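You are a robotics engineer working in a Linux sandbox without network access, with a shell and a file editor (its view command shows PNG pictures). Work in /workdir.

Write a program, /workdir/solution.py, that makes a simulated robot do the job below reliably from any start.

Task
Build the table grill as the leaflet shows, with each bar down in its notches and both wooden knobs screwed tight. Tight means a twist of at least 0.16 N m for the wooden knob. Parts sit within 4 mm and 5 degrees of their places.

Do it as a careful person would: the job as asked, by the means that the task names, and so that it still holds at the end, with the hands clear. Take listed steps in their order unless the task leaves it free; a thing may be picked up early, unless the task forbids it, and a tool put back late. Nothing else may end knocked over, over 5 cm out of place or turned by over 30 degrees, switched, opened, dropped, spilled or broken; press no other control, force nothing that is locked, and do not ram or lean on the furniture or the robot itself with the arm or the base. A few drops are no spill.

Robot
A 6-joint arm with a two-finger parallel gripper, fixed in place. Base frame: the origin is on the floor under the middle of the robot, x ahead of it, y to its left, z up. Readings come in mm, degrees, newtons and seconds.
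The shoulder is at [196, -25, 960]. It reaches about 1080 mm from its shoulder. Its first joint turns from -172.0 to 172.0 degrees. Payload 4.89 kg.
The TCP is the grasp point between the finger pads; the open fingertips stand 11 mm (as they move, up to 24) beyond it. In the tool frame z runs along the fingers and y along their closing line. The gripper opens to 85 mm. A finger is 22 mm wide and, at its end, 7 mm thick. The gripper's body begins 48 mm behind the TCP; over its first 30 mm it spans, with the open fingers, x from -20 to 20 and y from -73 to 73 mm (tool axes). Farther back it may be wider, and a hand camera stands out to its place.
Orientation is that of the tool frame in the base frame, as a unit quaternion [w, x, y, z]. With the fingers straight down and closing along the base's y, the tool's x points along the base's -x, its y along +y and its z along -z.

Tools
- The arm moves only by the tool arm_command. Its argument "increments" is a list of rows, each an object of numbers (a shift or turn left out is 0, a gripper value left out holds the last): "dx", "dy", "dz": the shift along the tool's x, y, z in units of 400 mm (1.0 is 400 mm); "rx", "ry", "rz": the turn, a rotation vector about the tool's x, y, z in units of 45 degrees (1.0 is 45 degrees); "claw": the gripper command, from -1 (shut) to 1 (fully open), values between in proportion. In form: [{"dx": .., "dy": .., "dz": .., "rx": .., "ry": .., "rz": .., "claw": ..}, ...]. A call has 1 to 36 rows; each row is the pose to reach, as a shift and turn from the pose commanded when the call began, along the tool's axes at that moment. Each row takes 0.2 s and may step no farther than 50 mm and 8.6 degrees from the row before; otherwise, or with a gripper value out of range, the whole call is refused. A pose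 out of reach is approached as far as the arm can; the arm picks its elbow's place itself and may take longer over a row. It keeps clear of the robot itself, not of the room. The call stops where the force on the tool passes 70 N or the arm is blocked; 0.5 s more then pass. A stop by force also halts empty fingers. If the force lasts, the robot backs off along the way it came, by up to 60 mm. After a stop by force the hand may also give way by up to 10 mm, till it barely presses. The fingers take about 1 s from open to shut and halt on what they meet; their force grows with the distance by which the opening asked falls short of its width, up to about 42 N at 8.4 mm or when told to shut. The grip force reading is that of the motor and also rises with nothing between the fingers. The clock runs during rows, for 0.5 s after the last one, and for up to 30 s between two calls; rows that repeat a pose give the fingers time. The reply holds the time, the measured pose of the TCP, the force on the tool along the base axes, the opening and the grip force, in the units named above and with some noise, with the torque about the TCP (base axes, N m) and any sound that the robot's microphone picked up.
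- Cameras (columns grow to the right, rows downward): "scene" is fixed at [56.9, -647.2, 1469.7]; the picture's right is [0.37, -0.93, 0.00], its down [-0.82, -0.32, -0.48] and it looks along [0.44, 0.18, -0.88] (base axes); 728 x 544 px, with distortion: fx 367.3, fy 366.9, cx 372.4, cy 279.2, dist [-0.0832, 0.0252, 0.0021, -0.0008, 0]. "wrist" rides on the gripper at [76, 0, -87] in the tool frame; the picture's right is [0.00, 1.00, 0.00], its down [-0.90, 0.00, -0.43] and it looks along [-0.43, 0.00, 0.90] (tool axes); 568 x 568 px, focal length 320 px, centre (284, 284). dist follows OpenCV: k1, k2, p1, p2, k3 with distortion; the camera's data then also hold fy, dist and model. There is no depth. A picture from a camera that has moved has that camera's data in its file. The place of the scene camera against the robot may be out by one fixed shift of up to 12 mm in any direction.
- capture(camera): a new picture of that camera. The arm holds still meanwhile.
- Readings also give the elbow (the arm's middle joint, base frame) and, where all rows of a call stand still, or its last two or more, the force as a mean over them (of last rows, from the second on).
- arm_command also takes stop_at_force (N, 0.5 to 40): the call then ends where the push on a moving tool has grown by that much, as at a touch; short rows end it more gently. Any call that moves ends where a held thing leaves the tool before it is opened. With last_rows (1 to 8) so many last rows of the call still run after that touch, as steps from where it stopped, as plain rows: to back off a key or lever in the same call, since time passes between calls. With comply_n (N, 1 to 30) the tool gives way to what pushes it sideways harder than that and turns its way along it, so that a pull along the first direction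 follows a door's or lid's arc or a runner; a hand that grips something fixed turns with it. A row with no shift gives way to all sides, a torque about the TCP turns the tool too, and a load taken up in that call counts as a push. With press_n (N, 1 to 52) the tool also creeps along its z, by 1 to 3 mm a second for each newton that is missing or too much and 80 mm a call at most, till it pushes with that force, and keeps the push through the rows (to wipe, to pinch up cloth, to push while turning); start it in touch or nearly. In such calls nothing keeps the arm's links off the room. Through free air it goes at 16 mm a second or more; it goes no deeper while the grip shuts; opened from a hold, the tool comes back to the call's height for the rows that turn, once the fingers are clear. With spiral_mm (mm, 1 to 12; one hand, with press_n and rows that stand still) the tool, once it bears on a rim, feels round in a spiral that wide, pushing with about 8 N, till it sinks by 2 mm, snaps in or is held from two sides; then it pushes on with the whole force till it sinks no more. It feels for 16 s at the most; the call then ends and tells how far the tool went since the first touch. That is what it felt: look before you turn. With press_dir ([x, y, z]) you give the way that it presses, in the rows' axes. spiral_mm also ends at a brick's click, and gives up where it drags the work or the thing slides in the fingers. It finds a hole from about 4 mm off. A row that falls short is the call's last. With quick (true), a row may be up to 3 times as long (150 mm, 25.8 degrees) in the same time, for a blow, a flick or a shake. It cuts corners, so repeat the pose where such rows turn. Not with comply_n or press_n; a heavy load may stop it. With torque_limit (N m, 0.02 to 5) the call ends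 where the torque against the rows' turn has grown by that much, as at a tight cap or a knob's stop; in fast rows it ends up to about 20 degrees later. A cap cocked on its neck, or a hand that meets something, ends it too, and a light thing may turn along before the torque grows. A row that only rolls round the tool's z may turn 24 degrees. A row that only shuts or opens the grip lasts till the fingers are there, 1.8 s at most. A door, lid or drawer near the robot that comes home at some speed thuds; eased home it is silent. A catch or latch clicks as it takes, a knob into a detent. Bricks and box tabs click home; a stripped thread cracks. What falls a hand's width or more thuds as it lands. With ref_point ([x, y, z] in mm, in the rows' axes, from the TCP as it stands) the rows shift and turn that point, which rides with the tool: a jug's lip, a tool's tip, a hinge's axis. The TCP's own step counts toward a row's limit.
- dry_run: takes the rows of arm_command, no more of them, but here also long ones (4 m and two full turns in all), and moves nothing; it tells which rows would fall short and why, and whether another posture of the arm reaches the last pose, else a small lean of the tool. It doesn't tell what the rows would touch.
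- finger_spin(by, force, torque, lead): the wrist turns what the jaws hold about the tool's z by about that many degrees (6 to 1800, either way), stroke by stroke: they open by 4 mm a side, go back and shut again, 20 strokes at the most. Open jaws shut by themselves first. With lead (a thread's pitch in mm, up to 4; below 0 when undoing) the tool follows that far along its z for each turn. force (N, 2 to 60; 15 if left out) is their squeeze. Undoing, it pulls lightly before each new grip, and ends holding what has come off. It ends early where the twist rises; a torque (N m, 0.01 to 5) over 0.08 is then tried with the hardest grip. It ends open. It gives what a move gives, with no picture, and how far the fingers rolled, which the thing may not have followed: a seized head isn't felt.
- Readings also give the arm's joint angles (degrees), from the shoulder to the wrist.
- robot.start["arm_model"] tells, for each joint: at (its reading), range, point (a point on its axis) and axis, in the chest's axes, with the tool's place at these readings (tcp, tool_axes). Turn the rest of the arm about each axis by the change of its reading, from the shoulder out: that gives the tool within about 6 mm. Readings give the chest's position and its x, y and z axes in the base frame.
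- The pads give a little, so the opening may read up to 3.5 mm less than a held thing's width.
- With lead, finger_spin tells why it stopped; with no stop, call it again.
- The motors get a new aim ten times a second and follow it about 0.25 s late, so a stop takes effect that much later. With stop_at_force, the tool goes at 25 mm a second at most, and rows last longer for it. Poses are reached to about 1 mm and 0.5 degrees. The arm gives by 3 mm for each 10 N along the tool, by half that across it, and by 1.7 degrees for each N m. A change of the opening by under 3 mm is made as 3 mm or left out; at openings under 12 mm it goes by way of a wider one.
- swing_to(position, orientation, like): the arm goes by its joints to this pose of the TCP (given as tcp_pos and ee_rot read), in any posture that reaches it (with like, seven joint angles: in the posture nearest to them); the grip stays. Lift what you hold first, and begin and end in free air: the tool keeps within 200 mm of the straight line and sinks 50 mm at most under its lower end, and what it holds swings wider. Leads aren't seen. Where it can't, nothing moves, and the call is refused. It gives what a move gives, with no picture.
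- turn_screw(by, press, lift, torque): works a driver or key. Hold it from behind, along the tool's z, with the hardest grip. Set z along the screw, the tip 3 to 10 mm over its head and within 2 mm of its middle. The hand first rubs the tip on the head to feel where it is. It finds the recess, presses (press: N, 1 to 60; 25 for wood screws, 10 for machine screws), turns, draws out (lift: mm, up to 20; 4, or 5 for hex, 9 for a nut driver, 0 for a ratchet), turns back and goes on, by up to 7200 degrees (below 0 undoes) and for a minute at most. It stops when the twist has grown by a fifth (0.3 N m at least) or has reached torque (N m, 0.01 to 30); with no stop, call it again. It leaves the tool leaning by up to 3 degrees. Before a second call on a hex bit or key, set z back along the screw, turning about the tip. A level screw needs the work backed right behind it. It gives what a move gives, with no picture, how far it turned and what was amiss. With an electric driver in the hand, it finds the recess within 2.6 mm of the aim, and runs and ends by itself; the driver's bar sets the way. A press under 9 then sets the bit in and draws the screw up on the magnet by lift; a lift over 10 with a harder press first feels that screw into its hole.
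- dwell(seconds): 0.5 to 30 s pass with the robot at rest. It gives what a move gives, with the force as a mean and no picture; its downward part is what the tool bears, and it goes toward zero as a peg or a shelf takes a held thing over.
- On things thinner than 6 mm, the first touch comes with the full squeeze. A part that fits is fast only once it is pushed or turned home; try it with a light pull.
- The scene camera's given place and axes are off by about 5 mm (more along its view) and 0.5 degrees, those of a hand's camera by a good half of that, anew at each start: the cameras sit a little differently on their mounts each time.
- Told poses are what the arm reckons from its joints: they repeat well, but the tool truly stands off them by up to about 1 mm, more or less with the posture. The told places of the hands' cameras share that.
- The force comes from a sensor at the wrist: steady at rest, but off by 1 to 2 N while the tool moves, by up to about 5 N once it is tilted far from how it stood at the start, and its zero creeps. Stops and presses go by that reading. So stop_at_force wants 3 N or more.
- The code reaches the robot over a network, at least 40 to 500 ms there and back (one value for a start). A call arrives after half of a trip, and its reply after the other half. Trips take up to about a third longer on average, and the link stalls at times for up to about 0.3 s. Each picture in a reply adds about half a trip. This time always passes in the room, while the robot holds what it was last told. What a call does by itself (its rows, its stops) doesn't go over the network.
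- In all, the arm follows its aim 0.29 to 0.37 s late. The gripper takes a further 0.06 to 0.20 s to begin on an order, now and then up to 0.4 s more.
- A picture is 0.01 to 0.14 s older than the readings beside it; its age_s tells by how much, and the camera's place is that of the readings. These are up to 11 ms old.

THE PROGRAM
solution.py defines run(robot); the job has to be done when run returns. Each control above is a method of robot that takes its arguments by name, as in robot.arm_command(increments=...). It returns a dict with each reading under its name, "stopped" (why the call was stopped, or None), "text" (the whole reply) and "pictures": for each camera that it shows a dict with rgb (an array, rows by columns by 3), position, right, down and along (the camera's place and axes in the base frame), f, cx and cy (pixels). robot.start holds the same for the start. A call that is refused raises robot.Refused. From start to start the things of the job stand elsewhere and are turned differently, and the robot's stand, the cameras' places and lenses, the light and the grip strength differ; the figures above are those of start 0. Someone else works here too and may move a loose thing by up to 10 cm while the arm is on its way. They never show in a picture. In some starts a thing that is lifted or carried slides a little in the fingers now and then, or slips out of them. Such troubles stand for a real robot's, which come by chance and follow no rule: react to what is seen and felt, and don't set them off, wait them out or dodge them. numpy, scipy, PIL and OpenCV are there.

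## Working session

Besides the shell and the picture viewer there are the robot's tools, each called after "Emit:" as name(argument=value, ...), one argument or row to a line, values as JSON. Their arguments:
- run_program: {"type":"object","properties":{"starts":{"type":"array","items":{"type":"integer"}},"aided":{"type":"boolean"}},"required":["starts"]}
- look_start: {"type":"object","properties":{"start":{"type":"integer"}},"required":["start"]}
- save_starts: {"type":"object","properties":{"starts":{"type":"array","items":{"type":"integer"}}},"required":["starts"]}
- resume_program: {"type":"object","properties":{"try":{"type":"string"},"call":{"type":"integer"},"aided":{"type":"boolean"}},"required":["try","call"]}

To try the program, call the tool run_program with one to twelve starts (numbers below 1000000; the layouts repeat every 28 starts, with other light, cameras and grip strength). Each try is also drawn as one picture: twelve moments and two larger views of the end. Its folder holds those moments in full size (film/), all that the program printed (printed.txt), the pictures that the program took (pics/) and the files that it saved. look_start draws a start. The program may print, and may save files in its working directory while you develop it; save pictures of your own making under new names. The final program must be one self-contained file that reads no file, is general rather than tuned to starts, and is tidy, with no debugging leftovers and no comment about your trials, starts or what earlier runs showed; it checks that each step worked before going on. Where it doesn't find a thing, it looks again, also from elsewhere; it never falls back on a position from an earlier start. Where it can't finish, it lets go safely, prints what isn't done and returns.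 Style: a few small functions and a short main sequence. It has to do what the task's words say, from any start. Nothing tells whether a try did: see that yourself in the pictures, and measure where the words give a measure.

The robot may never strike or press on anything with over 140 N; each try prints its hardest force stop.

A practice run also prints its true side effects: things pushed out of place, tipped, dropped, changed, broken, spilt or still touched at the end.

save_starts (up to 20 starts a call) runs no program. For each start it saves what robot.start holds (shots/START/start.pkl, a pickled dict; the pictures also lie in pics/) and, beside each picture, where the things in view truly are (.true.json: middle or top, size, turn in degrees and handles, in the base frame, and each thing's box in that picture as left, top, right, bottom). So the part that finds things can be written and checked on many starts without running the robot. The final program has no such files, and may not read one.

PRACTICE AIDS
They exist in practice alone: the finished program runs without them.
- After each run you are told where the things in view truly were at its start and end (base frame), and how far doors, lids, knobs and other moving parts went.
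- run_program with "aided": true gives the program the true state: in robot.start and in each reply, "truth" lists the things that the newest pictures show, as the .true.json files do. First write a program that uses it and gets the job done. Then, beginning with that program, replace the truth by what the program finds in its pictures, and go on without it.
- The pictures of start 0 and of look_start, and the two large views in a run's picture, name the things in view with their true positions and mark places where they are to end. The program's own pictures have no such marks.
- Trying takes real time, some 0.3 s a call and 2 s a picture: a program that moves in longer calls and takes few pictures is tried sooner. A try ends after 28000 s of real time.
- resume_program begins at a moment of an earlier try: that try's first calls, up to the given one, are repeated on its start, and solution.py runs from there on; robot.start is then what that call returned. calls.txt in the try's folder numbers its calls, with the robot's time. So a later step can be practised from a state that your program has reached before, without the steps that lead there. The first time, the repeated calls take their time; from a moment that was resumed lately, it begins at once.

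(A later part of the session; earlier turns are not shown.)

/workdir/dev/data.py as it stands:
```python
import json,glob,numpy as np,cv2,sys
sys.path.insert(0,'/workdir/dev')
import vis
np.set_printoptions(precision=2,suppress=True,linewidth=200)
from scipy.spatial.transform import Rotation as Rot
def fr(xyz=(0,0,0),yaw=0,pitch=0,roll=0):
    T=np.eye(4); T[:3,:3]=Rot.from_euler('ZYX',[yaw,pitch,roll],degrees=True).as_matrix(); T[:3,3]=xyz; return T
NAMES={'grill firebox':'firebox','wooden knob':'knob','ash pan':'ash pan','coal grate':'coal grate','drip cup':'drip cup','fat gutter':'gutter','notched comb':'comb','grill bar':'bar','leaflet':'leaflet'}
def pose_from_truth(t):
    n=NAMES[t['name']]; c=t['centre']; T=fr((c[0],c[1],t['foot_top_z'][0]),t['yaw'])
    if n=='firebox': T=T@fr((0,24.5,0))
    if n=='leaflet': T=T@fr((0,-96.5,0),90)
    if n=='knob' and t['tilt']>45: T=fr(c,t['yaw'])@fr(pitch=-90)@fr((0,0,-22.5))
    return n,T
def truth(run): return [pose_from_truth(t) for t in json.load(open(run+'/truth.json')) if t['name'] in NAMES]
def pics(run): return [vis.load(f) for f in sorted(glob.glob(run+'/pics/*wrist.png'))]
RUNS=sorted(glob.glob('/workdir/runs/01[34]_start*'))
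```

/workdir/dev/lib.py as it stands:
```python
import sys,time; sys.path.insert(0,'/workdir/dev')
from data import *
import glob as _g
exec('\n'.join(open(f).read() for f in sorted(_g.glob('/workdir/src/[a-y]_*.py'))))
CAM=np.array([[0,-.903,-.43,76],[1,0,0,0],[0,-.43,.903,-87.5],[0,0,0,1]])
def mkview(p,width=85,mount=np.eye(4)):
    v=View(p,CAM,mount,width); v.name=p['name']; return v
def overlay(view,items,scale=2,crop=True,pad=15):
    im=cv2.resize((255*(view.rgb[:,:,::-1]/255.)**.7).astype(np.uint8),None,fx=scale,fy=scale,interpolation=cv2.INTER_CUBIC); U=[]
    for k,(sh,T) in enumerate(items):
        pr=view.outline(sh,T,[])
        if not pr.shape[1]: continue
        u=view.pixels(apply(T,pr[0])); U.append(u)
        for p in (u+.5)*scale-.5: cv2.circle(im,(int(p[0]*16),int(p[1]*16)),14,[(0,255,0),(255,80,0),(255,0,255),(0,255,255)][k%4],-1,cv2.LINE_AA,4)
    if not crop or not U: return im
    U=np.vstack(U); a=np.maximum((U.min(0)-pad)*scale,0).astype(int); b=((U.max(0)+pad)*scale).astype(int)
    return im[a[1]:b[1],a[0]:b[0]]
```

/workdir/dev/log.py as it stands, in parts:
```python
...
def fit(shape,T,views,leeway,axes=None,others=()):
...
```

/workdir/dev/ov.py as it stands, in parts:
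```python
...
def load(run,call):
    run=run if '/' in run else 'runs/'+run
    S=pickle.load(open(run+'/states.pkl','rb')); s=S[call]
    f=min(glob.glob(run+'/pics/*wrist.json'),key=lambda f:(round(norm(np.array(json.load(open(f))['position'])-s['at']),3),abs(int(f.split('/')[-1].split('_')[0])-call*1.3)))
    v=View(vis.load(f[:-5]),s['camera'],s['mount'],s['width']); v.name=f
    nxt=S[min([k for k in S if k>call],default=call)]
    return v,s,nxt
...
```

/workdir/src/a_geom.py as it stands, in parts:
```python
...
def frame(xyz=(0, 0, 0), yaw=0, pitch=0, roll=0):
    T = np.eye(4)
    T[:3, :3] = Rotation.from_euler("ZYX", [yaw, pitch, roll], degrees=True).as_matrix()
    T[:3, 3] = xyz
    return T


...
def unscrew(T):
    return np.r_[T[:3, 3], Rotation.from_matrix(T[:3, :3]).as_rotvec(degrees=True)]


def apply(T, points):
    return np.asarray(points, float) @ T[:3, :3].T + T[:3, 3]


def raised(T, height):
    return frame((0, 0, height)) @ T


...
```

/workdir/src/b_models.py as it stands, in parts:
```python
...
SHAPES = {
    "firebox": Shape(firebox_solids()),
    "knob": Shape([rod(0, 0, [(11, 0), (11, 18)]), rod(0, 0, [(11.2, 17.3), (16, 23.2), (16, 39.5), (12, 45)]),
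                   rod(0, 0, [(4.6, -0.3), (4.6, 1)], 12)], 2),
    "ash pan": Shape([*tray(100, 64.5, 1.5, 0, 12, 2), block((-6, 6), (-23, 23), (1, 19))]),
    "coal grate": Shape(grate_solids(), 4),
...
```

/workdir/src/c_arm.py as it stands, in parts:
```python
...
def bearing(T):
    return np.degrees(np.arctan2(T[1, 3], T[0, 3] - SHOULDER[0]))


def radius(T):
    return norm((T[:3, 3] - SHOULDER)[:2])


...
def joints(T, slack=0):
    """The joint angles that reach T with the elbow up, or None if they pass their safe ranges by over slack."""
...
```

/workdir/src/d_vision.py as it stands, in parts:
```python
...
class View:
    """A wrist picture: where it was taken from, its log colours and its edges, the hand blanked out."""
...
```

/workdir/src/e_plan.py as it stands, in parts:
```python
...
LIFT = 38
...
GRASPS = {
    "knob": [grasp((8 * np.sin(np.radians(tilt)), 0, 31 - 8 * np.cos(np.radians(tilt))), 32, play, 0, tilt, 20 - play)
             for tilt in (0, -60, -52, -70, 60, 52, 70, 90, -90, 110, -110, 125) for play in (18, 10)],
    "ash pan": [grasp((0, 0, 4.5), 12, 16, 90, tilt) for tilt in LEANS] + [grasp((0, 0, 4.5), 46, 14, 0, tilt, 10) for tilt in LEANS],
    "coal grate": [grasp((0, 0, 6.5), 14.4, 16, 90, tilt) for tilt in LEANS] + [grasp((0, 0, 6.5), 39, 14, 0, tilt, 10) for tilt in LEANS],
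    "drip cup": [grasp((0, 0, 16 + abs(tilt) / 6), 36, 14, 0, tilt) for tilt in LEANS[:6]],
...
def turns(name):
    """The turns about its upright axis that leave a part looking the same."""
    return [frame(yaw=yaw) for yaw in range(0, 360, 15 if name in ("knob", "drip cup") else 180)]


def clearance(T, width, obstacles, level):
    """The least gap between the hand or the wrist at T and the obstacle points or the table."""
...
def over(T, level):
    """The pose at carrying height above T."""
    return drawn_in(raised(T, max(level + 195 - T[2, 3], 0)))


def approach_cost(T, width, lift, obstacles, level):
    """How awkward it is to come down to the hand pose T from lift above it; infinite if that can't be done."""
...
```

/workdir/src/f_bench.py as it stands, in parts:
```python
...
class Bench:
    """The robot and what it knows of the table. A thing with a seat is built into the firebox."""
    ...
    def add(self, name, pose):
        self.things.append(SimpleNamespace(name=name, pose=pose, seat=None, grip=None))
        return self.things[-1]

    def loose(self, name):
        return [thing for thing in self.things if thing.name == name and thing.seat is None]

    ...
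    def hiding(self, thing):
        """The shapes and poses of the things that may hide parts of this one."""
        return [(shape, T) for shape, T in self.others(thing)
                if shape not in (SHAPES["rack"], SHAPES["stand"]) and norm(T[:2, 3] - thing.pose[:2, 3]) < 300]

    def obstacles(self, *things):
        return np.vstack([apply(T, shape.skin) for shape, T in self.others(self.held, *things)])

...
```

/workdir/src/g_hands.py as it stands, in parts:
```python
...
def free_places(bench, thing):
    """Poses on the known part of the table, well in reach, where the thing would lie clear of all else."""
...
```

Emit:
run_program(
  starts=[0,1,5,6,7,12,16,22],
  aided=true,
)

```text
start 0: the program ran to its end; ended at 1650 s after 633 calls; force stops 0; side effects: none; picture: runs/024_start0/film.png
truly, at the start (base frame, mm): grill firebox middle [802.0, -349.0, 793.0], turned -122.0 degrees; ash pan middle [959.0, -25.0, 759.0], turned -107.0 degrees; coal grate middle [1116.0, -149.0, 760.0], turned 52.0 degrees; notched comb middle [638.0, -214.0, 781.0], turned -142.0 degrees; notched comb middle [662.0, -244.0, 781.0], turned -142.0 degrees; grill bar middle [654.0, -610.0, 791.0], turned -135.0 degrees; grill bar middle [627.0, -637.0, 791.0], turned -135.0 degrees; grill bar middle [601.0, -664.0, 791.0], turned -135.0 degrees; grill bar middle [574.0, -691.0, 791.0], turned -135.0 degrees; grill bar middle [547.0, -718.0, 791.0], turned -135.0 degrees; grill bar middle [520.0, -745.0, 791.0], turned -135.0 degrees; drip cup middle [506.0, -425.0, 765.0], turned -46.0 degrees; fat gutter middle [399.0, -425.0, 759.0], turned -139.0 degrees; wooden knob middle [501.0, -311.0, 766.0], turned 128.0 degrees; wooden knob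 middle [417.0, -604.0, 766.0], turned -41.0 degrees
truly, at the end (base frame, mm): grill firebox middle [801.0, -350.0, 793.0], turned -122.0 degrees; ash pan middle [822.0, -364.0, 791.0], turned -122.0 degrees; coal grate middle [1116.0, -149.0, 760.0], turned 52.0 degrees; notched comb middle [638.0, -214.0, 781.0], turned -142.0 degrees; notched comb middle [662.0, -244.0, 781.0], turned -142.0 degrees; grill bar middle [869.0, -287.0, 840.0], turned -122.0 degrees; grill bar middle [849.0, -319.0, 840.0], turned -122.0 degrees; grill bar middle [832.0, -346.0, 840.0], turned -122.0 degrees; grill bar middle [813.0, -375.0, 840.0], turned -122.0 degrees; grill bar middle [788.0, -417.0, 840.0], turned -122.0 degrees; grill bar middle [768.0, -448.0, 840.0], turned -122.0 degrees; drip cup middle [739.0, -312.0, 793.0], turned -30.0 degrees; fat gutter middle [399.0, -425.0, 759.0], turned -139.0 degrees; wooden knob middle [906.0, -229.0, 839.0], turned 113.0 degrees; wooden knob middle [738.0, -497.0, 839.0], turned -134.0 degrees; comb stand middle [650.0, -229.0, 758.0], turned -142.0 degrees
Not done: coal grate
Not done: gutter
Not done: comb
Not done: comb

start 1: the program ran to its end; ended at 1052 s after 303 calls; force stops 0; side effects: none; picture: runs/024_start1/film.png
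truly, at the start (base frame, mm): grill firebox middle [877.0, 42.0, 793.0], turned 84.0 degrees; ash pan middle [736.0, 490.0, 759.0], turned 63.0 degrees; coal grate middle [1000.0, 471.0, 760.0], turned -143.0 degrees; notched comb middle [652.0, 114.0, 781.0], turned -88.0 degrees; notched comb middle [690.0, 115.0, 781.0], turned -88.0 degrees; grill bar middle [880.0, -195.0, 791.0], turned -93.0 degrees; grill bar middle [878.0, -233.0, 791.0], turned -93.0 degrees; grill bar middle [876.0, -271.0, 791.0], turned -93.0 degrees; grill bar middle [874.0, -309.0, 791.0], turned -93.0 degrees; grill bar middle [872.0, -347.0, 791.0], turned -93.0 degrees; grill bar middle [870.0, -385.0, 791.0], turned -93.0 degrees; drip cup middle [741.0, -229.0, 765.0], turned -104.0 degrees; fat gutter middle [659.0, -217.0, 759.0], turned 88.0 degrees; wooden knob middle [796.0, -458.0, 766.0], turned -7.0 degrees; wooden knob middle [713.0, -394.0, 766.0], turned -172.0 degrees; comb stand middle [671.0, 114.0, 758.0], turned -88.0 degrees
truly, at the end (base frame, mm): grill firebox middle [877.0, 41.0, 793.0], turned 84.0 degrees; ash pan middle [853.0, 42.0, 791.0], turned 84.0 degrees; coal grate middle [853.0, 43.0, 813.0], turned -96.0 degrees; notched comb middle [802.0, 48.0, 839.0], turned -96.0 degrees; notched comb middle [902.0, 38.0, 834.0], turned -96.0 degrees; grill bar middle [844.0, -52.0, 853.0], turned -96.0 degrees; grill bar middle [847.0, -14.0, 853.0], turned -96.0 degrees; grill bar middle [852.0, 24.0, 853.0], turned -96.0 degrees; grill bar middle [855.0, 61.0, 853.0], turned -96.0 degrees; grill bar middle [860.0, 99.0, 853.0], turned -96.0 degrees; grill bar middle [863.0, 137.0, 853.0], turned -96.0 degrees; drip cup middle [948.0, 34.0, 793.0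], turned -85.0 degrees; fat gutter middle [659.0, -217.0, 759.0], turned 88.0 degrees; wooden knob middle [869.0, 201.0, 839.0], turned -77.0 degrees; wooden knob middle [836.0, -114.0, 839.0], turned -146.0 degrees; comb stand middle [671.0, 114.0, 758.0], turned -88.0 degrees
Not done: gutter

start 5: the program ran to its end; ended at 1121 s after 314 calls; force stops 0; side effects: none; picture: runs/024_start5/film.png
truly, at the start (base frame, mm): grill firebox middle [789.0, 195.0, 793.0], turned -91.0 degrees; ash pan middle [704.0, 575.0, 759.0], turned 78.0 degrees; coal grate middle [896.0, 568.0, 760.0], turned -75.0 degrees; notched comb middle [597.0, 247.0, 781.0], turned -77.0 degrees; notched comb middle [634.0, 255.0, 781.0], turned -77.0 degrees; grill bar middle [908.0, -69.0, 791.0], turned -93.0 degrees; grill bar middle [906.0, -107.0, 791.0], turned -93.0 degrees; grill bar middle [904.0, -145.0, 791.0], turned -93.0 degrees; grill bar middle [902.0, -183.0, 791.0], turned -93.0 degrees; grill bar middle [900.0, -221.0, 791.0], turned -93.0 degrees; grill bar middle [899.0, -259.0, 791.0], turned -93.0 degrees; drip cup middle [926.0, 99.0, 765.0], turned 86.0 degrees; fat gutter middle [629.0, -63.0, 759.0], turned -108.0 degrees; wooden knob middle [596.0, -244.0, 766.0], turned 130.0 degrees; wooden knob middle [680.0, -219.0, 766.0], turned 161.0 degrees
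truly, at the end (base frame, mm): grill firebox middle [789.0, 195.0, 793.0], turned -91.0 degrees; ash pan middle [814.0, 195.0, 791.0], turned 89.0 degrees; coal grate middle [814.0, 195.0, 813.0], turned 89.0 degrees; notched comb middle [863.0, 194.0, 839.0], turned 89.0 degrees; notched comb middle [764.0, 196.0, 834.0], turned 89.0 degrees; grill bar middle [815.0, 290.0, 853.0], turned -91.0 degrees; grill bar middle [814.0, 252.0, 853.0], turned -91.0 degrees; grill bar middle [814.0, 214.0, 853.0], turned -91.0 degrees; grill bar middle [813.0, 176.0, 853.0], turned -91.0 degrees; grill bar middle [812.0, 138.0, 853.0], turned -91.0 degrees; grill bar middle [812.0, 100.0, 853.0], turned -91.0 degrees; drip cup middle [717.0, 198.0, 793.0], turned 82.0 degrees; fat gutter middle [629.0, -63.0, 759.0], turned -108.0 degrees; wooden knob middle [810.0, 37.0, 839.0], turned -131.0 degrees; wooden knob middle [817.0, 352.0, 839.0], turned 151.0 degrees; comb stand middle [615.0, 251.0, 758.0], turned -77.0 degrees
Not done: gutter

start 6: the program ran to its end; ended at 1034 s after 299 calls; force stops 0; side effects: none; picture: runs/024_start6/film.png
truly, at the start (base frame, mm): grill firebox middle [832.0, 201.0, 793.0], turned -79.0 degrees; ash pan middle [642.0, 584.0, 759.0], turned -65.0 degrees; coal grate middle [886.0, 563.0, 760.0], turned 16.0 degrees; notched comb middle [603.0, 231.0, 781.0], turned -100.0 degrees; notched comb middle [641.0, 224.0, 781.0], turned -100.0 degrees; grill bar middle [810.0, -35.0, 791.0], turned -90.0 degrees; grill bar middle [810.0, -73.0, 791.0], turned -90.0 degrees; grill bar middle [810.0, -111.0, 791.0], turned -90.0 degrees; grill bar middle [810.0, -149.0, 791.0], turned -90.0 degrees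; grill bar middle [810.0, -187.0, 791.0], turned -90.0 degrees; grill bar middle [810.0, -225.0, 791.0], turned -90.0 degrees; drip cup middle [649.0, 7.0, 765.0], turned 149.0 degrees; fat gutter middle [590.0, -120.0, 759.0], turned -86.0 degrees; wooden knob middle [662.0, -130.0, 772.0], turned -108.0 degrees; wooden knob middle [713.0, -345.0, 766.0], turned 19.0 degrees; comb stand middle [622.0, 227.0, 758.0], turned -100.0 degrees
truly, at the end (base frame, mm): grill firebox middle [831.0, 202.0, 793.0], turned -80.0 degrees; ash pan middle [855.0, 207.0, 791.0], turned -79.0 degrees; coal grate middle [854.0, 207.0, 813.0], turned 100.0 degrees; notched comb middle [904.0, 216.0, 839.0], turned 101.0 degrees; notched comb middle [806.0, 198.0, 834.0], turned 100.0 degrees; grill bar middle [838.0, 300.0, 853.0], turned -80.0 degrees; grill bar middle [845.0, 263.0, 853.0], turned -80.0 degrees; grill bar middle [852.0, 225.0, 853.0], turned -80.0 degrees; grill bar middle [859.0, 188.0, 853.0], turned -80.0 degrees; grill bar middle [866.0, 151.0, 853.0], turned -80.0 degrees; grill bar middle [872.0, 113.0, 853.0], turned -80.0 degrees; drip cup middle [761.0, 189.0, 793.0], turned 169.0 degrees; fat gutter middle [590.0, -120.0, 759.0], turned -86.0 degrees; wooden knob middle [827.0, 362.0, 839.0], turned -68.0 degrees; wooden knob middle [884.0, 51.0, 839.0], turned -90.0 degrees; comb stand middle [622.0, 227.0, 758.0], turned -100.0 degrees
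Not done: gutter

start 7: the program ran to its end; ended at 1158 s after 327 calls; force stops 0; side effects: none; picture: runs/024_start7/film.png
truly, at the start (base frame, mm): grill firebox middle [908.0, 142.0, 793.0], turned -90.0 degrees; ash pan middle [724.0, 469.0, 759.0], turned -89.0 degrees; coal grate middle [936.0, 462.0, 760.0], turned -90.0 degrees; notched comb middle [723.0, 153.0, 781.0], turned -90.0 degrees; notched comb middle [761.0, 154.0, 781.0], turned -90.0 degrees; grill bar middle [945.0, -85.0, 791.0], turned -90.0 degrees; grill bar middle [945.0, -123.0, 791.0], turned -90.0 degrees; grill bar middle [945.0, -161.0, 791.0], turned -90.0 degrees; grill bar middle [945.0, -199.0, 791.0], turned -90.0 degrees; grill bar middle [945.0, -237.0, 791.0], turned -90.0 degrees; grill bar middle [945.0, -275.0, 791.0], turned -90.0 degrees; drip cup middle [775.0, -80.0, 765.0], turned -85.0 degrees; fat gutter middle [693.0, -169.0, 759.0], turned -90.0 degrees; wooden knob middle [772.0, -235.0, 766.0], turned -2.0 degrees; wooden knob middle [699.0, -13.0, 766.0], turned -67.0 degrees
truly, at the end (base frame, mm): grill firebox middle [890.0, 137.0, 793.0], turned -86.0 degrees; ash pan middle [914.0, 137.0, 791.0], turned -86.0 degrees; coal grate middle [915.0, 137.0, 813.0], turned -86.0 degrees; notched comb middle [965.0, 141.0, 839.0], turned 94.0 degrees; notched comb middle [864.0, 134.0, 834.0], turned 94.0 degrees; grill bar middle [908.0, 232.0, 853.0], turned -86.0 degrees; grill bar middle [910.0, 194.0, 853.0], turned -86.0 degrees; grill bar middle [912.0, 157.0, 853.0], turned -86.0 degrees; grill bar middle [915.0, 119.0, 853.0], turned -86.0 degrees; grill bar middle [918.0, 81.0, 853.0], turned -86.0 degrees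; grill bar middle [920.0, 43.0, 853.0], turned -86.0 degrees; drip cup middle [817.0, 131.0, 793.0], turned -58.0 degrees; fat gutter middle [693.0, -169.0, 759.0], turned -90.0 degrees; wooden knob middle [925.0, -19.0, 839.0], turned -107.0 degrees; wooden knob middle [904.0, 296.0, 839.0], turned 145.0 degrees; comb stand middle [742.0, 154.0, 758.0], turned -90.0 degrees
Not done: gutter

start 12: the program ran to its end; ended at 1218 s after 408 calls; force stops 0; side effects: none; picture: runs/024_start12/film.png
truly, at the start (base frame, mm): grill firebox middle [715.0, 209.0, 793.0], turned -87.0 degrees; ash pan middle [603.0, 598.0, 759.0], turned 102.0 degrees; coal grate middle [864.0, 537.0, 760.0], turned 157.0 degrees; notched comb middle [522.0, 154.0, 781.0], turned -87.0 degrees; notched comb middle [560.0, 155.0, 781.0], turned -87.0 degrees; grill bar middle [840.0, -72.0, 791.0], turned -94.0 degrees; grill bar middle [837.0, -110.0, 791.0], turned -94.0 degrees; grill bar middle [834.0, -148.0, 791.0], turned -94.0 degrees; grill bar middle [831.0, -186.0, 791.0], turned -94.0 degrees; grill bar middle [829.0, -224.0, 791.0], turned -94.0 degrees; grill bar middle [826.0, -262.0, 791.0], turned -94.0 degrees; drip cup middle [863.0, 119.0, 765.0], turned 139.0 degrees; fat gutter middle [527.0, -126.0, 759.0], turned -83.0 degrees; wooden knob middle [683.0, -105.0, 766.0], turned -37.0 degrees; wooden knob middle [654.0, -226.0, 766.0], turned -126.0 degrees; comb stand middle [541.0, 154.0, 758.0], turned -87.0 degrees
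truly, at the end (base frame, mm): grill firebox middle [715.0, 209.0, 793.0], turned -87.0 degrees; ash pan middle [740.0, 211.0, 791.0], turned 93.0 degrees; coal grate middle [739.0, 212.0, 813.0], turned 93.0 degrees; notched comb middle [790.0, 214.0, 839.0], turned 93.0 degrees; notched comb middle [690.0, 208.0, 834.0], turned 93.0 degrees; grill bar middle [734.0, 306.0, 853.0], turned -87.0 degrees; grill bar middle [737.0, 268.0, 853.0], turned -87.0 degrees; grill bar middle [739.0, 230.0, 853.0], turned -87.0 degrees; grill bar middle [740.0, 192.0, 853.0], turned -87.0 degrees; grill bar middle [743.0, 154.0, 853.0], turned -87.0 degrees; grill bar middle [745.0, 116.0, 853.0], turned -87.0 degrees; drip cup middle [643.0, 205.0, 793.0], turned 151.0 degrees; fat gutter middle [527.0, -126.0, 759.0], turned -83.0 degrees; wooden knob middle [731.0, 368.0, 839.0], turned 30.0 degrees; wooden knob middle [749.0, 53.0, 839.0], turned -133.0 degrees; comb stand middle [541.0, 155.0, 758.0], turned -87.0 degrees
Not done: gutter

start 16: the program ran to its end; ended at 1516 s after 508 calls; force stops 0; side effects: none; picture: runs/024_start16/film.png
truly, at the start (base frame, mm): grill firebox middle [930.0, 167.0, 793.0], turned -85.0 degrees; ash pan middle [741.0, 457.0, 759.0], turned -90.0 degrees; coal grate middle [960.0, 488.0, 760.0], turned 25.0 degrees; notched comb middle [735.0, 158.0, 781.0], turned -76.0 degrees; notched comb middle [771.0, 167.0, 781.0], turned -76.0 degrees; grill bar middle [908.0, -82.0, 791.0], turned -92.0 degrees; grill bar middle [907.0, -120.0, 791.0], turned -92.0 degrees; grill bar middle [906.0, -158.0, 791.0], turned -92.0 degrees; grill bar middle [905.0, -196.0, 791.0], turned -92.0 degrees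; grill bar middle [904.0, -234.0, 791.0], turned -92.0 degrees; grill bar middle [903.0, -272.0, 791.0], turned -92.0 degrees; drip cup middle [675.0, -125.0, 765.0], turned -34.0 degrees; fat gutter middle [1003.0, -403.0, 759.0], turned -3.0 degrees; wooden knob middle [709.0, -55.0, 766.0], turned -152.0 degrees; wooden knob middle [713.0, -241.0, 766.0], turned -135.0 degrees
truly, at the end (base frame, mm): grill firebox middle [884.0, 166.0, 793.0], turned -78.0 degrees; ash pan middle [910.0, 172.0, 791.0], turned -78.0 degrees; coal grate middle [960.0, 488.0, 760.0], turned 25.0 degrees; notched comb middle [957.0, 182.0, 839.0], turned -78.0 degrees; notched comb middle [860.0, 161.0, 834.0], turned -78.0 degrees; grill bar middle [889.0, 265.0, 853.0], turned -78.0 degrees; grill bar middle [906.0, -121.0, 797.0], turned -92.0 degrees; grill bar middle [896.0, 227.0, 853.0], turned -78.0 degrees; grill bar middle [903.0, 190.0, 853.0], turned -78.0 degrees; grill bar middle [911.0, 153.0, 853.0], turned -78.0 degrees; grill bar middle [919.0, 116.0, 853.0], turned -78.0 degrees; drip cup middle [813.0, 152.0, 793.0], turned 0.0 degrees; fat gutter middle [1003.0, -403.0, 759.0], turned -3.0 degrees; wooden knob middle [877.0, 326.0, 839.0], turned 152.0 degrees; wooden knob middle [940.0, 16.0, 839.0], turned -169.0 degrees
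Not done: coal grate
Not done: gutter
Not done: bar

start 22: the program ran to its end; ended at 1204 s after 350 calls; force stops 0; side effects: none; picture: runs/024_start22/film.png
truly, at the start (base frame, mm): grill firebox middle [854.0, 249.0, 793.0], turned -99.0 degrees; ash pan middle [649.0, 634.0, 759.0], turned 98.0 degrees; coal grate middle [910.0, 633.0, 760.0], turned 165.0 degrees; notched comb middle [604.0, 239.0, 781.0], turned -102.0 degrees; notched comb middle [641.0, 231.0, 781.0], turned -102.0 degrees; grill bar middle [806.0, 9.0, 791.0], turned -85.0 degrees; grill bar middle [809.0, -29.0, 791.0], turned -85.0 degrees; grill bar middle [813.0, -67.0, 791.0], turned -85.0 degrees; grill bar middle [816.0, -105.0, 791.0], turned -85.0 degrees; grill bar middle [819.0, -143.0, 791.0], turned -85.0 degrees; grill bar middle [822.0, -181.0, 791.0], turned -85.0 degrees; drip cup middle [659.0, 29.0, 765.0], turned -18.0 degrees; fat gutter middle [592.0, -94.0, 759.0], turned -92.0 degrees; wooden knob middle [645.0, -49.0, 772.0], turned -88.0 degrees; wooden knob middle [874.0, -307.0, 766.0], turned 8.0 degrees; bar rack middle [814.0, -86.0, 775.0], turned -85.0 degrees
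truly, at the end (base frame, mm): grill firebox middle [852.0, 238.0, 793.0], turned -81.0 degrees; ash pan middle [876.0, 242.0, 791.0], turned 99.0 degrees; coal grate middle [874.0, 241.0, 813.0], turned -81.0 degrees; notched comb middle [925.0, 249.0, 839.0], turned 99.0 degrees; notched comb middle [826.0, 234.0, 834.0], turned 99.0 degrees; grill bar middle [862.0, 336.0, 853.0], turned -81.0 degrees; grill bar middle [866.0, 298.0, 853.0], turned -81.0 degrees; grill bar middle [872.0, 260.0, 853.0], turned -81.0 degrees; grill bar middle [878.0, 223.0, 853.0], turned -81.0 degrees; grill bar middle [884.0, 185.0, 853.0], turned -81.0 degrees; grill bar middle [890.0, 148.0, 853.0], turned -81.0 degrees; drip cup middle [780.0, 227.0, 793.0], turned -2.0 degrees; fat gutter middle [592.0, -94.0, 759.0], turned -92.0 degrees; wooden knob middle [852.0, 398.0, 839.0], turned -48.0 degrees; wooden knob middle [900.0, 86.0, 839.0], turned -95.0 degrees; comb stand middle [622.0, 235.0, 758.0], turned -102.0 degrees
Not done: gutter
```

```bash
cd /workdir; for s in 0 1 5 6 7 12 16 22; do echo "== $s"; grep -vE '^[0-9]+ [a-z]+: (z[0-9.]+ )?$' runs/024_start$s/brief.txt | cut -c1-260; done
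```

```text
== 0
B59(0,3,0,0,0,2) SURVEY 
28 knob: BRING_N SET_DOW z16.0 z73.7 TIGHTEN Mz-0.3 V70(4,2,-2,1,0,2) 
73 knob: SP[0.8,0.0,-7.0] z73.8 TIGHTEN Mz-0.27 V57(1,-6,-5,2,0,1) 
105 pan: z32.8 V84(0,-1,4,1,0,0) 
123 grate: BRING_N !!125 the coal grate can't be grasped 
126 grate: BRING_N !!128 the coal grate can't be grasped 
129 grate: BRING_N !!131 the coal grate can't be grasped 
132 cup: z29.0 V94(-1,-1,4,0,-1,-3) 
150 gutter: BRING_N !!152 the gutter can't be grasped 
153 gutter: BRING_N !!155 the gutter can't be grasped 
156 gutter: BRING_N !!158 the gutter can't be grasped 
159 comb: SURVEY SURVEY SURVEY !!219 no comb was found 
220 comb: SURVEY SURVEY SURVEY !!280 no comb was found 
281 comb: SURVEY SURVEY SURVEY !!341 no comb was found 
342 comb: SURVEY SURVEY SURVEY !!402 no comb was found 
403 comb: SURVEY SURVEY SURVEY !!463 no comb was found 
464 comb: SURVEY SURVEY SURVEY !!524 no comb was found 
525 bar: z86.9 V35(3,4,2,2,4,0) V24 
543 bar: z87.4 V51(5,3,-3,2,2,0) V40 
561 bar: z87.2 V46(4,4,-4,0,1,0) V45(3,4,-9,0,0,0) 
579 bar: z87.4 V22(2,3,-3,1,0,-2) V23 
597 bar: z86.5 V26(5,3,1,1,3,0) V29(-5,-6,-5,2,-1,1) 
615 bar: z87.3 V51(4,3,-4,-3,3,0) V41(-4,-3,-2,-2,-1,3) 
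END 633 t1650 cpu1070
 
== 1
B36 B28(2,3,0,0,0,4) SURVEY 
28 knob: H83(0,-1,0,0,-5,-1) SP[0.1,0.4,-6.7] z74.0 TIGHTEN Mz-0.27 
60 knob: T(2,-1,0;-0) H64(-2,-1,4,0,2,0) SP[-0.4,0.3,-6.9] z71.3 TIGHTEN Mz-0.26 V69(3,4,-4,0,0,-1) 
110 grate: T(-1,-2,2;-0) z53.0 
129 cup: SP[-1.3,1.6,0.2] z28.4 
148 gutter: BRING_N !!150 the gutter can't be grasped 
151 gutter: BRING_N !!153 the gutter can't be grasped 
154 gutter: BRING_N !!156 the gutter can't be grasped 
157 comb: f79(0,-3,0,0,0,0) T(4,-2,1;-0) H46 H53(1,-1,9,0,6,0) SP[-0.2,-2.7,-4.7] z58.5 V55(-2,-1,0,1,5,1) 
176 comb: T(4,-2,1;1) H43 H52(-2,-1,-4,0,1,0) SP[-2.3,-2.0,-4.6] z64.1 
249 bar: z93.2 V77(1,0,-2,5,-1,0) 
END 303 t1052 cpu727
 
== 5
B42(-4,2,0,0,0,0) B51(-4,-2,0,0,0,1) SURVEY 
28 knob: z72.6 TIGHTEN Mz-0.3 V63(-2,-3,5,1,1,1) 
59 knob: SP[0.0,-0.6,-6.9] z73.2 TIGHTEN Mz-0.3 
91 pan: T(-1,0,-2;-0) z31.7 
109 grate: BRING_N SET_DOW z0.6 z53.2 
160 gutter: BRING_N !!162 the gutter can't be grasped 
163 gutter: BRING_N !!165 the gutter can't be grasped 
166 gutter: BRING_N !!168 the gutter can't be grasped 
169 comb: T(3,0,-1;-0) SP[2.6,0.8,-0.1] z59.5 
206 bar: z92.0 V79(1,2,-3,2,-1,-1) 
242 bar: z92.0 V79(1,2,-3,5,-1,0) 
END 314 t1121 cpu974
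 
== 6
B35(-8,-1,0,0,0,-1) B41(-8,-2,0,0,0,-1) SURVEY 
28 knob: z74.3 TIGHTEN Mz-0.18 V69(1,4,-2,1,0,1) 
59 knob: z74.3 TIGHTEN Mz-0.21 V60(4,-4,-5,0,1,1) 
127 cup: z28.1 V93(0,1,5,1,1,-1) 
145 gutter: BRING_N !!147 the gutter can't be grasped 
148 gutter: BRING_N !!150 the gutter can't be grasped 
151 gutter: BRING_N !!153 the gutter can't be grasped 
154 comb: T(3,1,0;-0) H67(-2,0,-5,0,2,0) SP[1.9,-2.2,-5.6] z58.4 V46 
173 comb: f84(0,-2,0,0,0,0) T(-2,1,0;-0) z63.9 
END 299 t1034 cpu915
 
== 7
B31(0,-21,0,0,0,3) B35(0,-16,0,0,0,3) SURVEY 
28 knob: BRING_N SET_DOW z15.5 SP[-0.8,1.4,-8.2] z74.3 TIGHTEN Mz-0.27 V61(2,3,-2,0,1,-3) 
85 knob: z71.6 TIGHTEN Mz-0.27 
116 pan: T(1,0,7;-0) H89(0,0,6,0,0,0) SLID z32.7 
152 cup: SP[0.1,0.4,-7.7] z28.6 
171 gutter: BRING_N !!173 the gutter can't be grasped 
174 gutter: BRING_N !!176 the gutter can't be grasped 
177 gutter: BRING_N !!179 the gutter can't be grasped 
180 comb: T(-3,-2,4;-0) H69(-2,-1,4,0,2,0) SP[-1.3,3.6,-5.9] z61.5 
200 comb: f82(0,3,0,0,0,0) T(2,-2,0;-0) H65(-3,-1,5,0,5,0) z64.0 
219 bar: T(1,1,2;2) z93.1 
255 bar: H67(2,0,4,0,-3,0) z91.4 V78(0,0,-2,5,1,0) 
291 bar: H67(-1,0,6,0,-2,0) z93.0 
309 bar: H68(1,0,4,0,-2,0) z91.8 
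END 327 t1158 cpu938
 
== 12
B39(-7,-6,0,0,0,-3) B45(-7,-2,0,0,0,-3) SURVEY 
28 knob: f3(2,-2,0,0,0,-10) !!33 the knob has moved 
34 knob: SURVEY z73.1 TIGHTEN Mz-0.21 
85 knob: T(2,0,-1;-0) SP[0.4,-0.8,-7.1] z75.2 TIGHTEN Mz-0.21 
135 grate: z52.8 V50 
153 cup: SP[0.3,-2.4,0.1] z28.0 V91(-2,-2,3,-1,1,-1) 
172 gutter: BRING_N !!174 the gutter can't be grasped 
175 gutter: BRING_N !!177 the gutter can't be grasped 
178 gutter: BRING_N !!180 the gutter can't be grasped 
181 comb: SURVEY SURVEY SURVEY !!241 no comb was found 
242 comb: SURVEY T(2,0,-1;-0) z59.4 
281 comb: f80(0,-3,0,0,0,0) T(3,1,0;-0) H75(-1,1,-1,0,-6,0) z64.2 
336 bar: z92.3 V78(1,2,-3,5,0,0) 
END 408 t1218 cpu1021
 
== 16
B59(-6,-2,0,0,0,-1) B67(-6,0,0,0,0,-1) SURVEY 
28 knob: B78(3,-1,0,0,0,-1) SP[-0.7,-0.5,-8.3] z74.7 TIGHTEN Mz-0.29 V64(1,4,-2,0,0,2) 
72 knob: SP[-1.5,-1.2,-8.3] z74.3 TIGHTEN Mz-0.26 V61(3,-2,-2,1,1,3) 
104 pan: T(1,0,7;-0) H85(1,1,6,0,0,0) SLID z32.2 
122 grate: BRING_N !!124 the coal grate can't be grasped 
125 grate: BRING_N !!127 the coal grate can't be grasped 
128 grate: BRING_N !!130 the coal grate can't be grasped 
131 cup: T(1,1,2;-0) z28.3 V90(-1,0,4,-1,1,-3) 
149 gutter: BRING_N !!151 the gutter can't be grasped 
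152 gutter: BRING_N !!154 the gutter can't be grasped 
155 gutter: BRING_N !!157 the gutter can't be grasped 
158 comb: f80(1,-2,0,0,0,0) [166 stopped in row 6: the held thing left the tool; the commande] [166 stopped in row 6: the held thing left the tool; the commanded pose is ] T(22,-86,113;-0) !!169 the comb has slipped out 
171 comb: f79(1,-2,0,0,0,0) H75(-1,1,-5,0,-4,0) SP[-0.1,-1.6,-7.9] T(2,-1,1;5) H75(-3,1,1,0,5,0) SP[0.0,-1.6,-4.6] z59.3 
195 comb: H85(2,1,-3,0,-4,0) SP[-1.5,-0.6,-15.1] z64.2 
232 bar: [240 stopped in row 7: the held thing left the tool; the commande] [240 stopped in row 7: the held thing left the tool; the commanded pose is ] T(3,39,39;0) !!243 the bar has slipped out 
245 bar: SURVEY z91.5 
283 bar: T(2,0,0;-0) z90.7 
301 bar: T(2,1,1;-0) H62(3,1,5,0,-3,0) z91.6 
337 bar: SURVEY SURVEY SURVEY !!391 no bar was found 
392 bar: SURVEY SURVEY SURVEY !!450 no bar was found 
451 bar: SURVEY SURVEY SURVEY !!507 no bar was found 
END 508 t1516 cpu856
 
== 22
B44(-5,-1,0,0,0,1) B51(-5,-2,0,0,0,1) SURVEY 
28 knob: z73.6 TIGHTEN Mz-0.29 V70(2,4,-3,0,0,3) 
70 knob: z73.3 TIGHTEN Mz-0.3 
101 pan: T(-1,-2,2;-0) z32.9 
119 grate: BRING_N f15(3,-1,0,0,0,1) !!124 the coal grate has moved 
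125 grate: SURVEY BRING_N SET_DOW z0.1 T(0,-2,2;-0) z53.0 
177 cup: T(-1,-2,1;-0) z28.7 
195 gutter: BRING_N !!197 the gutter can't be grasped 
198 gutter: BRING_N !!200 the gutter can't be grasped 
201 gutter: BRING_N !!203 the gutter can't be grasped 
204 comb: T(-2,0,2;-0) H63(-4,-1,2,0,4,0) SP[0.0,2.5,-5.3] z59.8 V78(-1,3,-4,0,0,0) 
223 comb: H72(-4,-1,5,0,0,0) SP[0.2,2.4,-7.1] z64.6 
242 bar: T(-1,-2,1;0) z92.0 
278 bar: H64(2,-1,5,0,-3,0) z91.7 V72(0,0,-2,4,0,0) 
332 bar: H68(2,-1,6,0,-4,0) z91.7 
END 350 t1204 cpu934
 
```

```bash
cd /workdir; grep -B4 -A7 "left the tool" runs/024_start16/log.txt | cut -c1-170 | grep -v "build_in\|locate"; grep -m12 -A0 "find comb\|survey fire" runs/024_start0/log.txt | cut -c1-300 | head -8; python3 - <<'E'
import pickle
S=pickle.load(open('/workdir/runs/024_start16/states.pkl','rb'))
for k in S:
    if 238<k<270 or 335<k<345: print(k,[(t['centre'],t['tilt'],t['foot_top_z']) for t in S[k]['truth'] if 'bar' in t['name'] and abs(t['centre'][1]+121)<10])
E
```

```text
160  788 reach_for comb  
163  797   fit comb 0.80 [ 1.  -2.5  0.4  0.  -0.  -0. ]  true[-2.7  2.  -1.7] tilt0
164  801     arm_co stop_a=5 [773.3 165.1 822.2] F [ 0.6 -0.4  0.9] Mz 0.01 w 13.6 
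165  803     arm_co [773.1 165.1 822.2] F [-0.1 -0.6  0.8] Mz -0.08 w 3.8 
166  804     arm_co [773.3 165.2 906.3] F [-0.4  0.3 -0.1] Mz -0.01 w 0.0 row 6: the held thing left th stopped in row 6: the held thing left the tool; the commanded pose
166  804 put  
169  808   in hand true [ 21.8 -85.7 113.2] 0
169  808 !! MISHAP put the comb has slipped out
170  810     arm_co [860.2 161.2 933.6] F [0.8 0.1 0.5] Mz 0.02 w 14.0 
173  815 find comb true[-1.3 -0.7 -1.3] tilt0 cpu1
--
234  953 reach_for bar  
237  958   fit bar 0.79 [-0.6  0.1 -0.1 -0.  -0.  -0.1]  true[-1.4 -0.9 -4.7] tilt0
238  962     arm_co stop_a=5 [ 908.7 -119.6  823.6] F [1.1 0.4 0.8] Mz -0.02 w 30.4 
239  964     arm_co [ 908.7 -119.8  823.7] F [ 0.7 -0.9  0.5] Mz -0.02 w 24.1 
240  966     arm_co [ 908.9 -119.1  945.9] F [-0.6  0.1  0. ] Mz -0.01 w 0.0 row 7: the held thing left th stopped in row 7: the held thing left the tool; the commanded p
240  966 put  
243  971   in hand true [ 3.  38.8 39.4] 0
243  971 !! MISHAP put the bar has slipped out
244  973     arm_co [896.1 227.1 923.2] F [-0.5 -0.2  0.1] Mz 0.02 w 14.0 
247  978 find bar  cpu0
 28   48 survey fire[ 821 -364] leaf[ 911 -489] ash [958 -25] coal[1115 -150] gutt[ 399 -426] bar[ 519 -745] bar[ 653 -611] bar[ 626 -638] bar[ 546 -718] bar[ 600 -665] bar[ 573 -691] comb[ 637 -215] comb[ 660 -244] knob[ 433 -619] knob[ 487 -293] drip[ 505 -425] rack[ 586 -678] stan[ 649 -230] cpu2
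--
161  750 find comb true[-260.3  206.8    0.1] tilt0 cpu0
179  774 survey fire[ 821 -364] leaf[ 911 -489] ash [ 821 -364] knob[ 737 -497] knob[ 905 -230] drip[ 738 -312] coal[1115 -150] gutt[ 398 -426] bar[ 519 -745] bar[ 653 -611] bar[ 626 -638] bar[ 546 -718] bar[ 572 -691] bar[ 599 -665] comb[ 637 -215] comb[ 661 -244] rack[ 586 -678] stan[ 649 -229] cp
181  789 find comb true[-285.7  165.2    0.1] tilt0 cpu0
199  813 survey fire[ 821 -364] leaf[ 911 -489] ash [ 821 -364] knob[ 737 -497] knob[ 905 -230] drip[ 738 -312] coal[1115 -151] gutt[ 398 -426] bar[ 518 -746] bar[ 652 -612] bar[ 545 -719] bar[ 625 -639] bar[ 572 -692] bar[ 598 -665] comb[ 661 -245] comb[ 637 -215] rack[ 585 -679] stan[ 649 -230] cp
201  828 find comb true[-261.2  205.2    0.1] tilt0 cpu0
219  852 survey fire[ 821 -364] leaf[ 911 -489] ash [ 821 -364] knob[ 737 -497] knob[ 905 -230] drip[ 738 -312] coal[1115 -150] gutt[ 399 -426] bar[ 519 -745] bar[ 653 -611] bar[ 626 -638] bar[ 546 -718] bar[ 573 -691] bar[ 600 -665] comb[ 637 -215] rack[ 586 -678] stan[ 637 -215] cpu11
243 [([906.0, -124.0, 797.0], 46, [780.0, 814.0])]
247 [([906.0, -124.0, 797.0], 46, [780.0, 814.0])]
249 [([906.0, -124.0, 797.0], 46, [780.0, 814.0])]
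251 [([906.0, -124.0, 797.0], 46, [780.0, 814.0])]
253 [([906.0, -124.0, 797.0], 46, [780.0, 814.0])]
255 [([906.0, -124.0, 797.0], 46, [780.0, 814.0])]
257 [([906.0, -124.0, 797.0], 46, [780.0, 814.0])]
259 [([906.0, -124.0, 797.0], 46, [780.0, 814.0])]
261 [([906.0, -124.0, 797.0], 46, [780.0, 814.0])]
263 [([906.0, -124.0, 797.0], 46, [780.0, 814.0])]
265 [([906.0, -124.0, 797.0], 46, [780.0, 814.0])]
267 [([906.0, -124.0, 797.0], 46, [780.0, 814.0])]
337 [([906.0, -121.0, 797.0], 44, [780.0, 814.0])]
339 [([906.0, -121.0, 797.0], 44, [780.0, 814.0])]
341 [([906.0, -121.0, 797.0], 44, [780.0, 814.0])]
343 [([906.0, -121.0, 797.0], 44, [780.0, 814.0])]
```

```bash
cd /workdir; export OMP_NUM_THREADS=1; cat > dev/ds.py <<'E'
from lib import *
import pickle,re,functools
np.set_printoptions(precision=1,suppress=True,linewidth=200)
NAMES={'grill firebox':'firebox','wooden knob':'knob','fat gutter':'gutter','notched comb':'comb','grill bar':'bar'}
@functools.lru_cache(None)
def runinfo(run):
    S=pickle.load(open(f'runs/{run}/states.pkl','rb'))
    fs=sorted(glob.glob(f'runs/{run}/pics/*wrist.json'),key=lambda f:int(f.split('/')[-1].split('_')[0]))
    P=[np.array(json.load(open(f))['position']) for f in fs]; out={}; i=0
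    for k in S:
        j=next((j for j in range(i,len(fs)) if norm(P[j]-S[k]['at'])<1e-3),None)
        if j is not None: out[k]=fs[j]; i=j+1
    return S,out,[l.split() for l in open(f'runs/{run}/log.txt')]
def view(run,k):
    S,F,_=runinfo(run); s=S[k]; v=View(vis.load(F[k][:-5]),s['camera'],s['mount'],s['width']); v.name=F[k]; return v
def bench_at(run,k):
    s=runinfo(run)[0][k]; b=Bench.__new__(Bench); b.things=[]; b.held=None; b.level=s['level']; b.camera=s['camera']; b.mount=s['mount']; b.ground=np.zeros((0,2))
    for n,T,seat,grip in s['things']:
        t=b.add(n,T); t.seat=seat
    b.box=b.things[0]
    S=runinfo(run)[0]; s0=next(S[j] for j in S if len(S[j]['things'])>8)
    b.ground=np.vstack([apply(T,SHAPES[n].points)[:,:2] for n,T,_,_ in s0['things'] if n not in('firebox','leaflet','rack','stand')])
    return b
def centre(name,T): return apply(T,(0,0,11.5) if name=='bar' else SHAPES[name].middle)
def true_of(s,name,T):
    c=centre(name,T); L=[t for t in s['truth'] if NAMES.get(t['name'],t['name'])==name]
    return min(L,key=lambda t:norm(c-t['centre'])) if L else None
def err(s,name,T):
    t=true_of(s,name,T); return np.array(t['centre'])-centre(name,T) if t else np.full(3,np.nan)
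RUNS=[f'024_start{s}' for s in (0,1,5,6,7,12,16,22)]+['020_start10','020_start18']
E
cat > dev/g1.py <<'E'
from ds import *
res={}
for run in RUNS:
    S,F,L=runinfo(run); ks=list(S)
    print(run,'level %.1f'%S[ks[-1]]['level'],'mount',unscrew(S[ks[-1]]['mount']))
    for l in L:
        if l[2]=='reach_for' and l[3] in('comb','ash','bar'):
            k=int(l[0]); name={'ash':'ash pan'}.get(l[3],l[3])
            if k not in S: continue
            k2=ks[ks.index(k)+1]; b=bench_at(run,k2); far,near=view(run,k),view(run,k2)
            th=min(b.loose(name),key=lambda t:norm(t.pose[:2,3]-near.tcp[:2,3]))
            row=[]
            for vs in ([far],[near],[far,near]):
                T,e=fit(SHAPES[name],th.pose,vs,(4,4,.5,0,0,2),others=b.hiding(th)); row.append(np.r_[err(S[k2],name,T)@near.tcp[:3,:3],e*10])
            res.setdefault(name,[]).append(np.concatenate(row))
            if name=='comb': print('   ',res[name][-1])
for n,r in res.items(): print(n,len(r),'\n',np.mean(r,0),'\n',np.std(r,0))
E
time python3 dev/g1.py
```

```text
024_start0 level 749.4 mount [-0.2 -0.9  0.2 -0.2  0.1 -0. ]
024_start1 level 751.0 mount [-0.7 -3.1 -0.3  0.2  0.  -0. ]
    [ 1.  -0.9  1.4  5.5  3.8 -1.   1.3  7.9  1.1 -1.   1.3  6.4]
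    [ 1.6 -1.   1.7  5.1  4.  -1.3  1.9  7.7  1.7 -1.2  1.3  6.3]
024_start5 level 749.5 mount [ 1.2  2.   0.  -0.1  0.  -0.1]
    [-1.   0.5 -0.1  5.9  1.4  0.4  0.6  7.8 -0.9  0.4 -0.1  6.5]
    [-0.8  0.5 -0.1  5.4  1.4  0.5  0.1  8.1 -0.8  0.5 -0.1  6.6]
024_start6 level 750.5 mount [-3.4  0.3 -0.2 -0.3 -0.2 -0.2]
    [ 0.9 -0.1  0.9  5.2  3.  -0.1  1.   8.   0.9 -0.1  1.   6.7]
    [ 0.8  0.7  1.   4.6 -1.8  0.6  1.5  8.4  0.8  0.6  1.   6.6]
024_start7 level 750.2 mount [-2.  -2.8  3.1  0.3  0.1  0.1]
    [-2.1  0.8  0.6  5.6 -4.3  0.7  1.   8.2 -2.1  0.7  0.7  6.9]
    [-1.3  0.8  0.6  4.8  1.2  0.5  1.   8.2 -1.2  0.5  0.8  6.7]
024_start12 level 749.7 mount [-2.  -0.4  4.  -0.3 -0.3  0.1]
    [-1.7 -0.   0.1  5.5  0.3 -0.2  0.3  7.6 -1.6 -0.2 -0.   6.5]
    [-1.1 -0.3  0.1  4.9  1.6 -0.1  0.8  8.  -1.  -0.2  0.2  6.6]
024_start16 level 750.8 mount [ 0.   0.1 -2.1 -0.1 -0.2  0.1]
    [-0.1 -1.8  1.2  6.1  2.6 -2.1  1.3  8.  -0.1 -2.1  0.7  6.7]
    [-0.4 -1.4  1.2  6.2  2.2 -1.4  1.4  7.9 -0.4 -1.5  1.1  6.9]
    [ 0.3 -1.2  1.4  6.1  2.7 -1.4  1.5  8.   0.4 -1.4  1.1  6.8]
024_start22 level 751.0 mount [-1.7  0.7 -4.2 -0.2 -0.1  0.3]
    [-0.8 -1.   1.8  5.1 -3.2 -0.7  1.9  7.7 -0.7 -0.7  1.3  6.1]
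    [-0.9 -1.   1.6  5.2 -2.7 -0.9  1.6  8.1 -0.8 -0.8  1.1  6.3]
020_start10 level 750.2 mount [-1.9 -1.  -0.9 -0.1  0.2  0.2]
    [-1.5  0.7  0.9  5.8  0.6  0.4  1.   8.1 -1.5  0.4  0.5  6.8]
    [-0.6 -0.3  0.5  4.9  1.5  0.2  1.1  7.9 -0.6  0.1  0.8  6. ]
    [-0.9 -1.8  0.1  4.8 -0.7  1.4 -0.1  5.  -1.2 -2.1 -0.4  4.6]
020_start18 level 749.1 mount [-0.8 -2.1 -2.2 -0.2 -0.2  0.4]
    [ 0.2  0.2 -0.2  5.4 -2.2  0.6 -0.4  7.4  0.2  0.6 -1.   6.2]
    [ 0.7 -0.4  0.1  4.9  2.7 -0.  -0.   7.8  0.7 -0.  -0.5  6.2]
ash pan 10 
 [0.3 0.2 0.1 8.2 0.1 0.1 1.3 8.6 0.1 0.2 1.  8.3] 
 [1.  1.  0.8 0.3 0.9 1.1 0.7 0.1 0.9 1.  0.8 0.3]
bar 56 
 [ 0.1  0.3  0.8  7.  -0.1  0.1  1.   7.9 -0.1  0.2  1.   7.5] 
 [0.7 1.1 0.6 0.2 0.7 1.  0.6 0.3 0.7 1.  0.7 0.2]
comb 20 
 [-0.4 -0.4  0.7  5.3  0.7 -0.2  0.9  7.8 -0.4 -0.4  0.5  6.4] 
 [1.  0.8 0.6 0.5 2.3 0.9 0.6 0.7 1.  0.9 0.7 0.5]
real	0m30.771s
user	0m29.589s
sys	0m0.931s
```

```bash
cd /workdir; export OMP_NUM_THREADS=1; cat > dev/g2.py <<'E'
from ds import *
for run,k in (('024_start0',125),('024_start16',124)):
    b=bench_at(run,k); th=b.loose('coal grate')[0]; obs=b.obstacles(th)
    print(run,radius(th.pose),bearing(th.pose),unscrew(th.pose)[5],'box',radius(b.box.pose),[(t.name,t.pose[:2,3].round()) for t in b.things if t.name=='leaflet'])
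    for skew in (0,10,-10,20,-20,30,-30):
      for g in GRASPS['coal grate']:
        for turn in turns('coal grate'):
            T=th.pose@frame(yaw=skew)@turn@g.pose
            ok=[joints(T) is not None,joints(raised(T,LIFT)) is not None,joints(over(T,b.level),3) is not None]
            if ok[0]: print('  ',skew,g.width,round(np.degrees(np.arccos(-T[2,2]))),ok,round(clearance(T,g.opening,obs,b.level),1),round(approach_cost(T,g.opening,LIFT,obs,b.level),1))
    t=time.time(); P=free_places(b,th); print(len(P),time.time()-t)
E
python3 dev/g2.py | head -70
```

```text
024_start0 1065.3464525912455 -8.082728131622856 51.55949938829361 box 843.1498109418293 [('leaflet', array([ 911., -489.]))]
   10 14.4 52 [True, True, True] -1.0 inf
8 1.5175831317901611
024_start16 1026.7705189719268 28.487139681355504 25.017804463201156 box 866.5789888642454 [('leaflet', array([1121.,  129.]))]
   10 39 30 [True, True, True] 8.7 42.3
   10 39 38 [True, True, True] 8.5 51.0
   10 39 45 [True, True, True] 2.2 76.9
   10 39 52 [True, True, True] -18.7 inf
   20 39 30 [True, True, True] 8.7 41.8
   20 39 38 [True, True, True] 8.5 50.5
   20 39 45 [True, True, True] 3.2 73.2
   20 39 52 [True, True, True] -28.0 inf
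   -20 39 30 [True, True, True] 8.7 42.2
   -20 39 38 [True, True, True] 8.5 50.9
   -20 39 45 [True, True, True] 8.3 58.5
   -20 39 52 [True, True, True] 3.0 81.4
   30 39 30 [True, True, True] 8.7 41.3
   30 39 38 [True, True, True] 8.5 49.9
   30 39 45 [True, True, True] 5.0 67.4
   30 39 52 [True, True, True] -16.7 inf
   -30 39 38 [True, True, True] 8.5 50.4
   -30 39 45 [True, True, True] 8.3 58.0
   -30 39 52 [True, True, True] 8.0 65.8
2 1.1236541271209717
```

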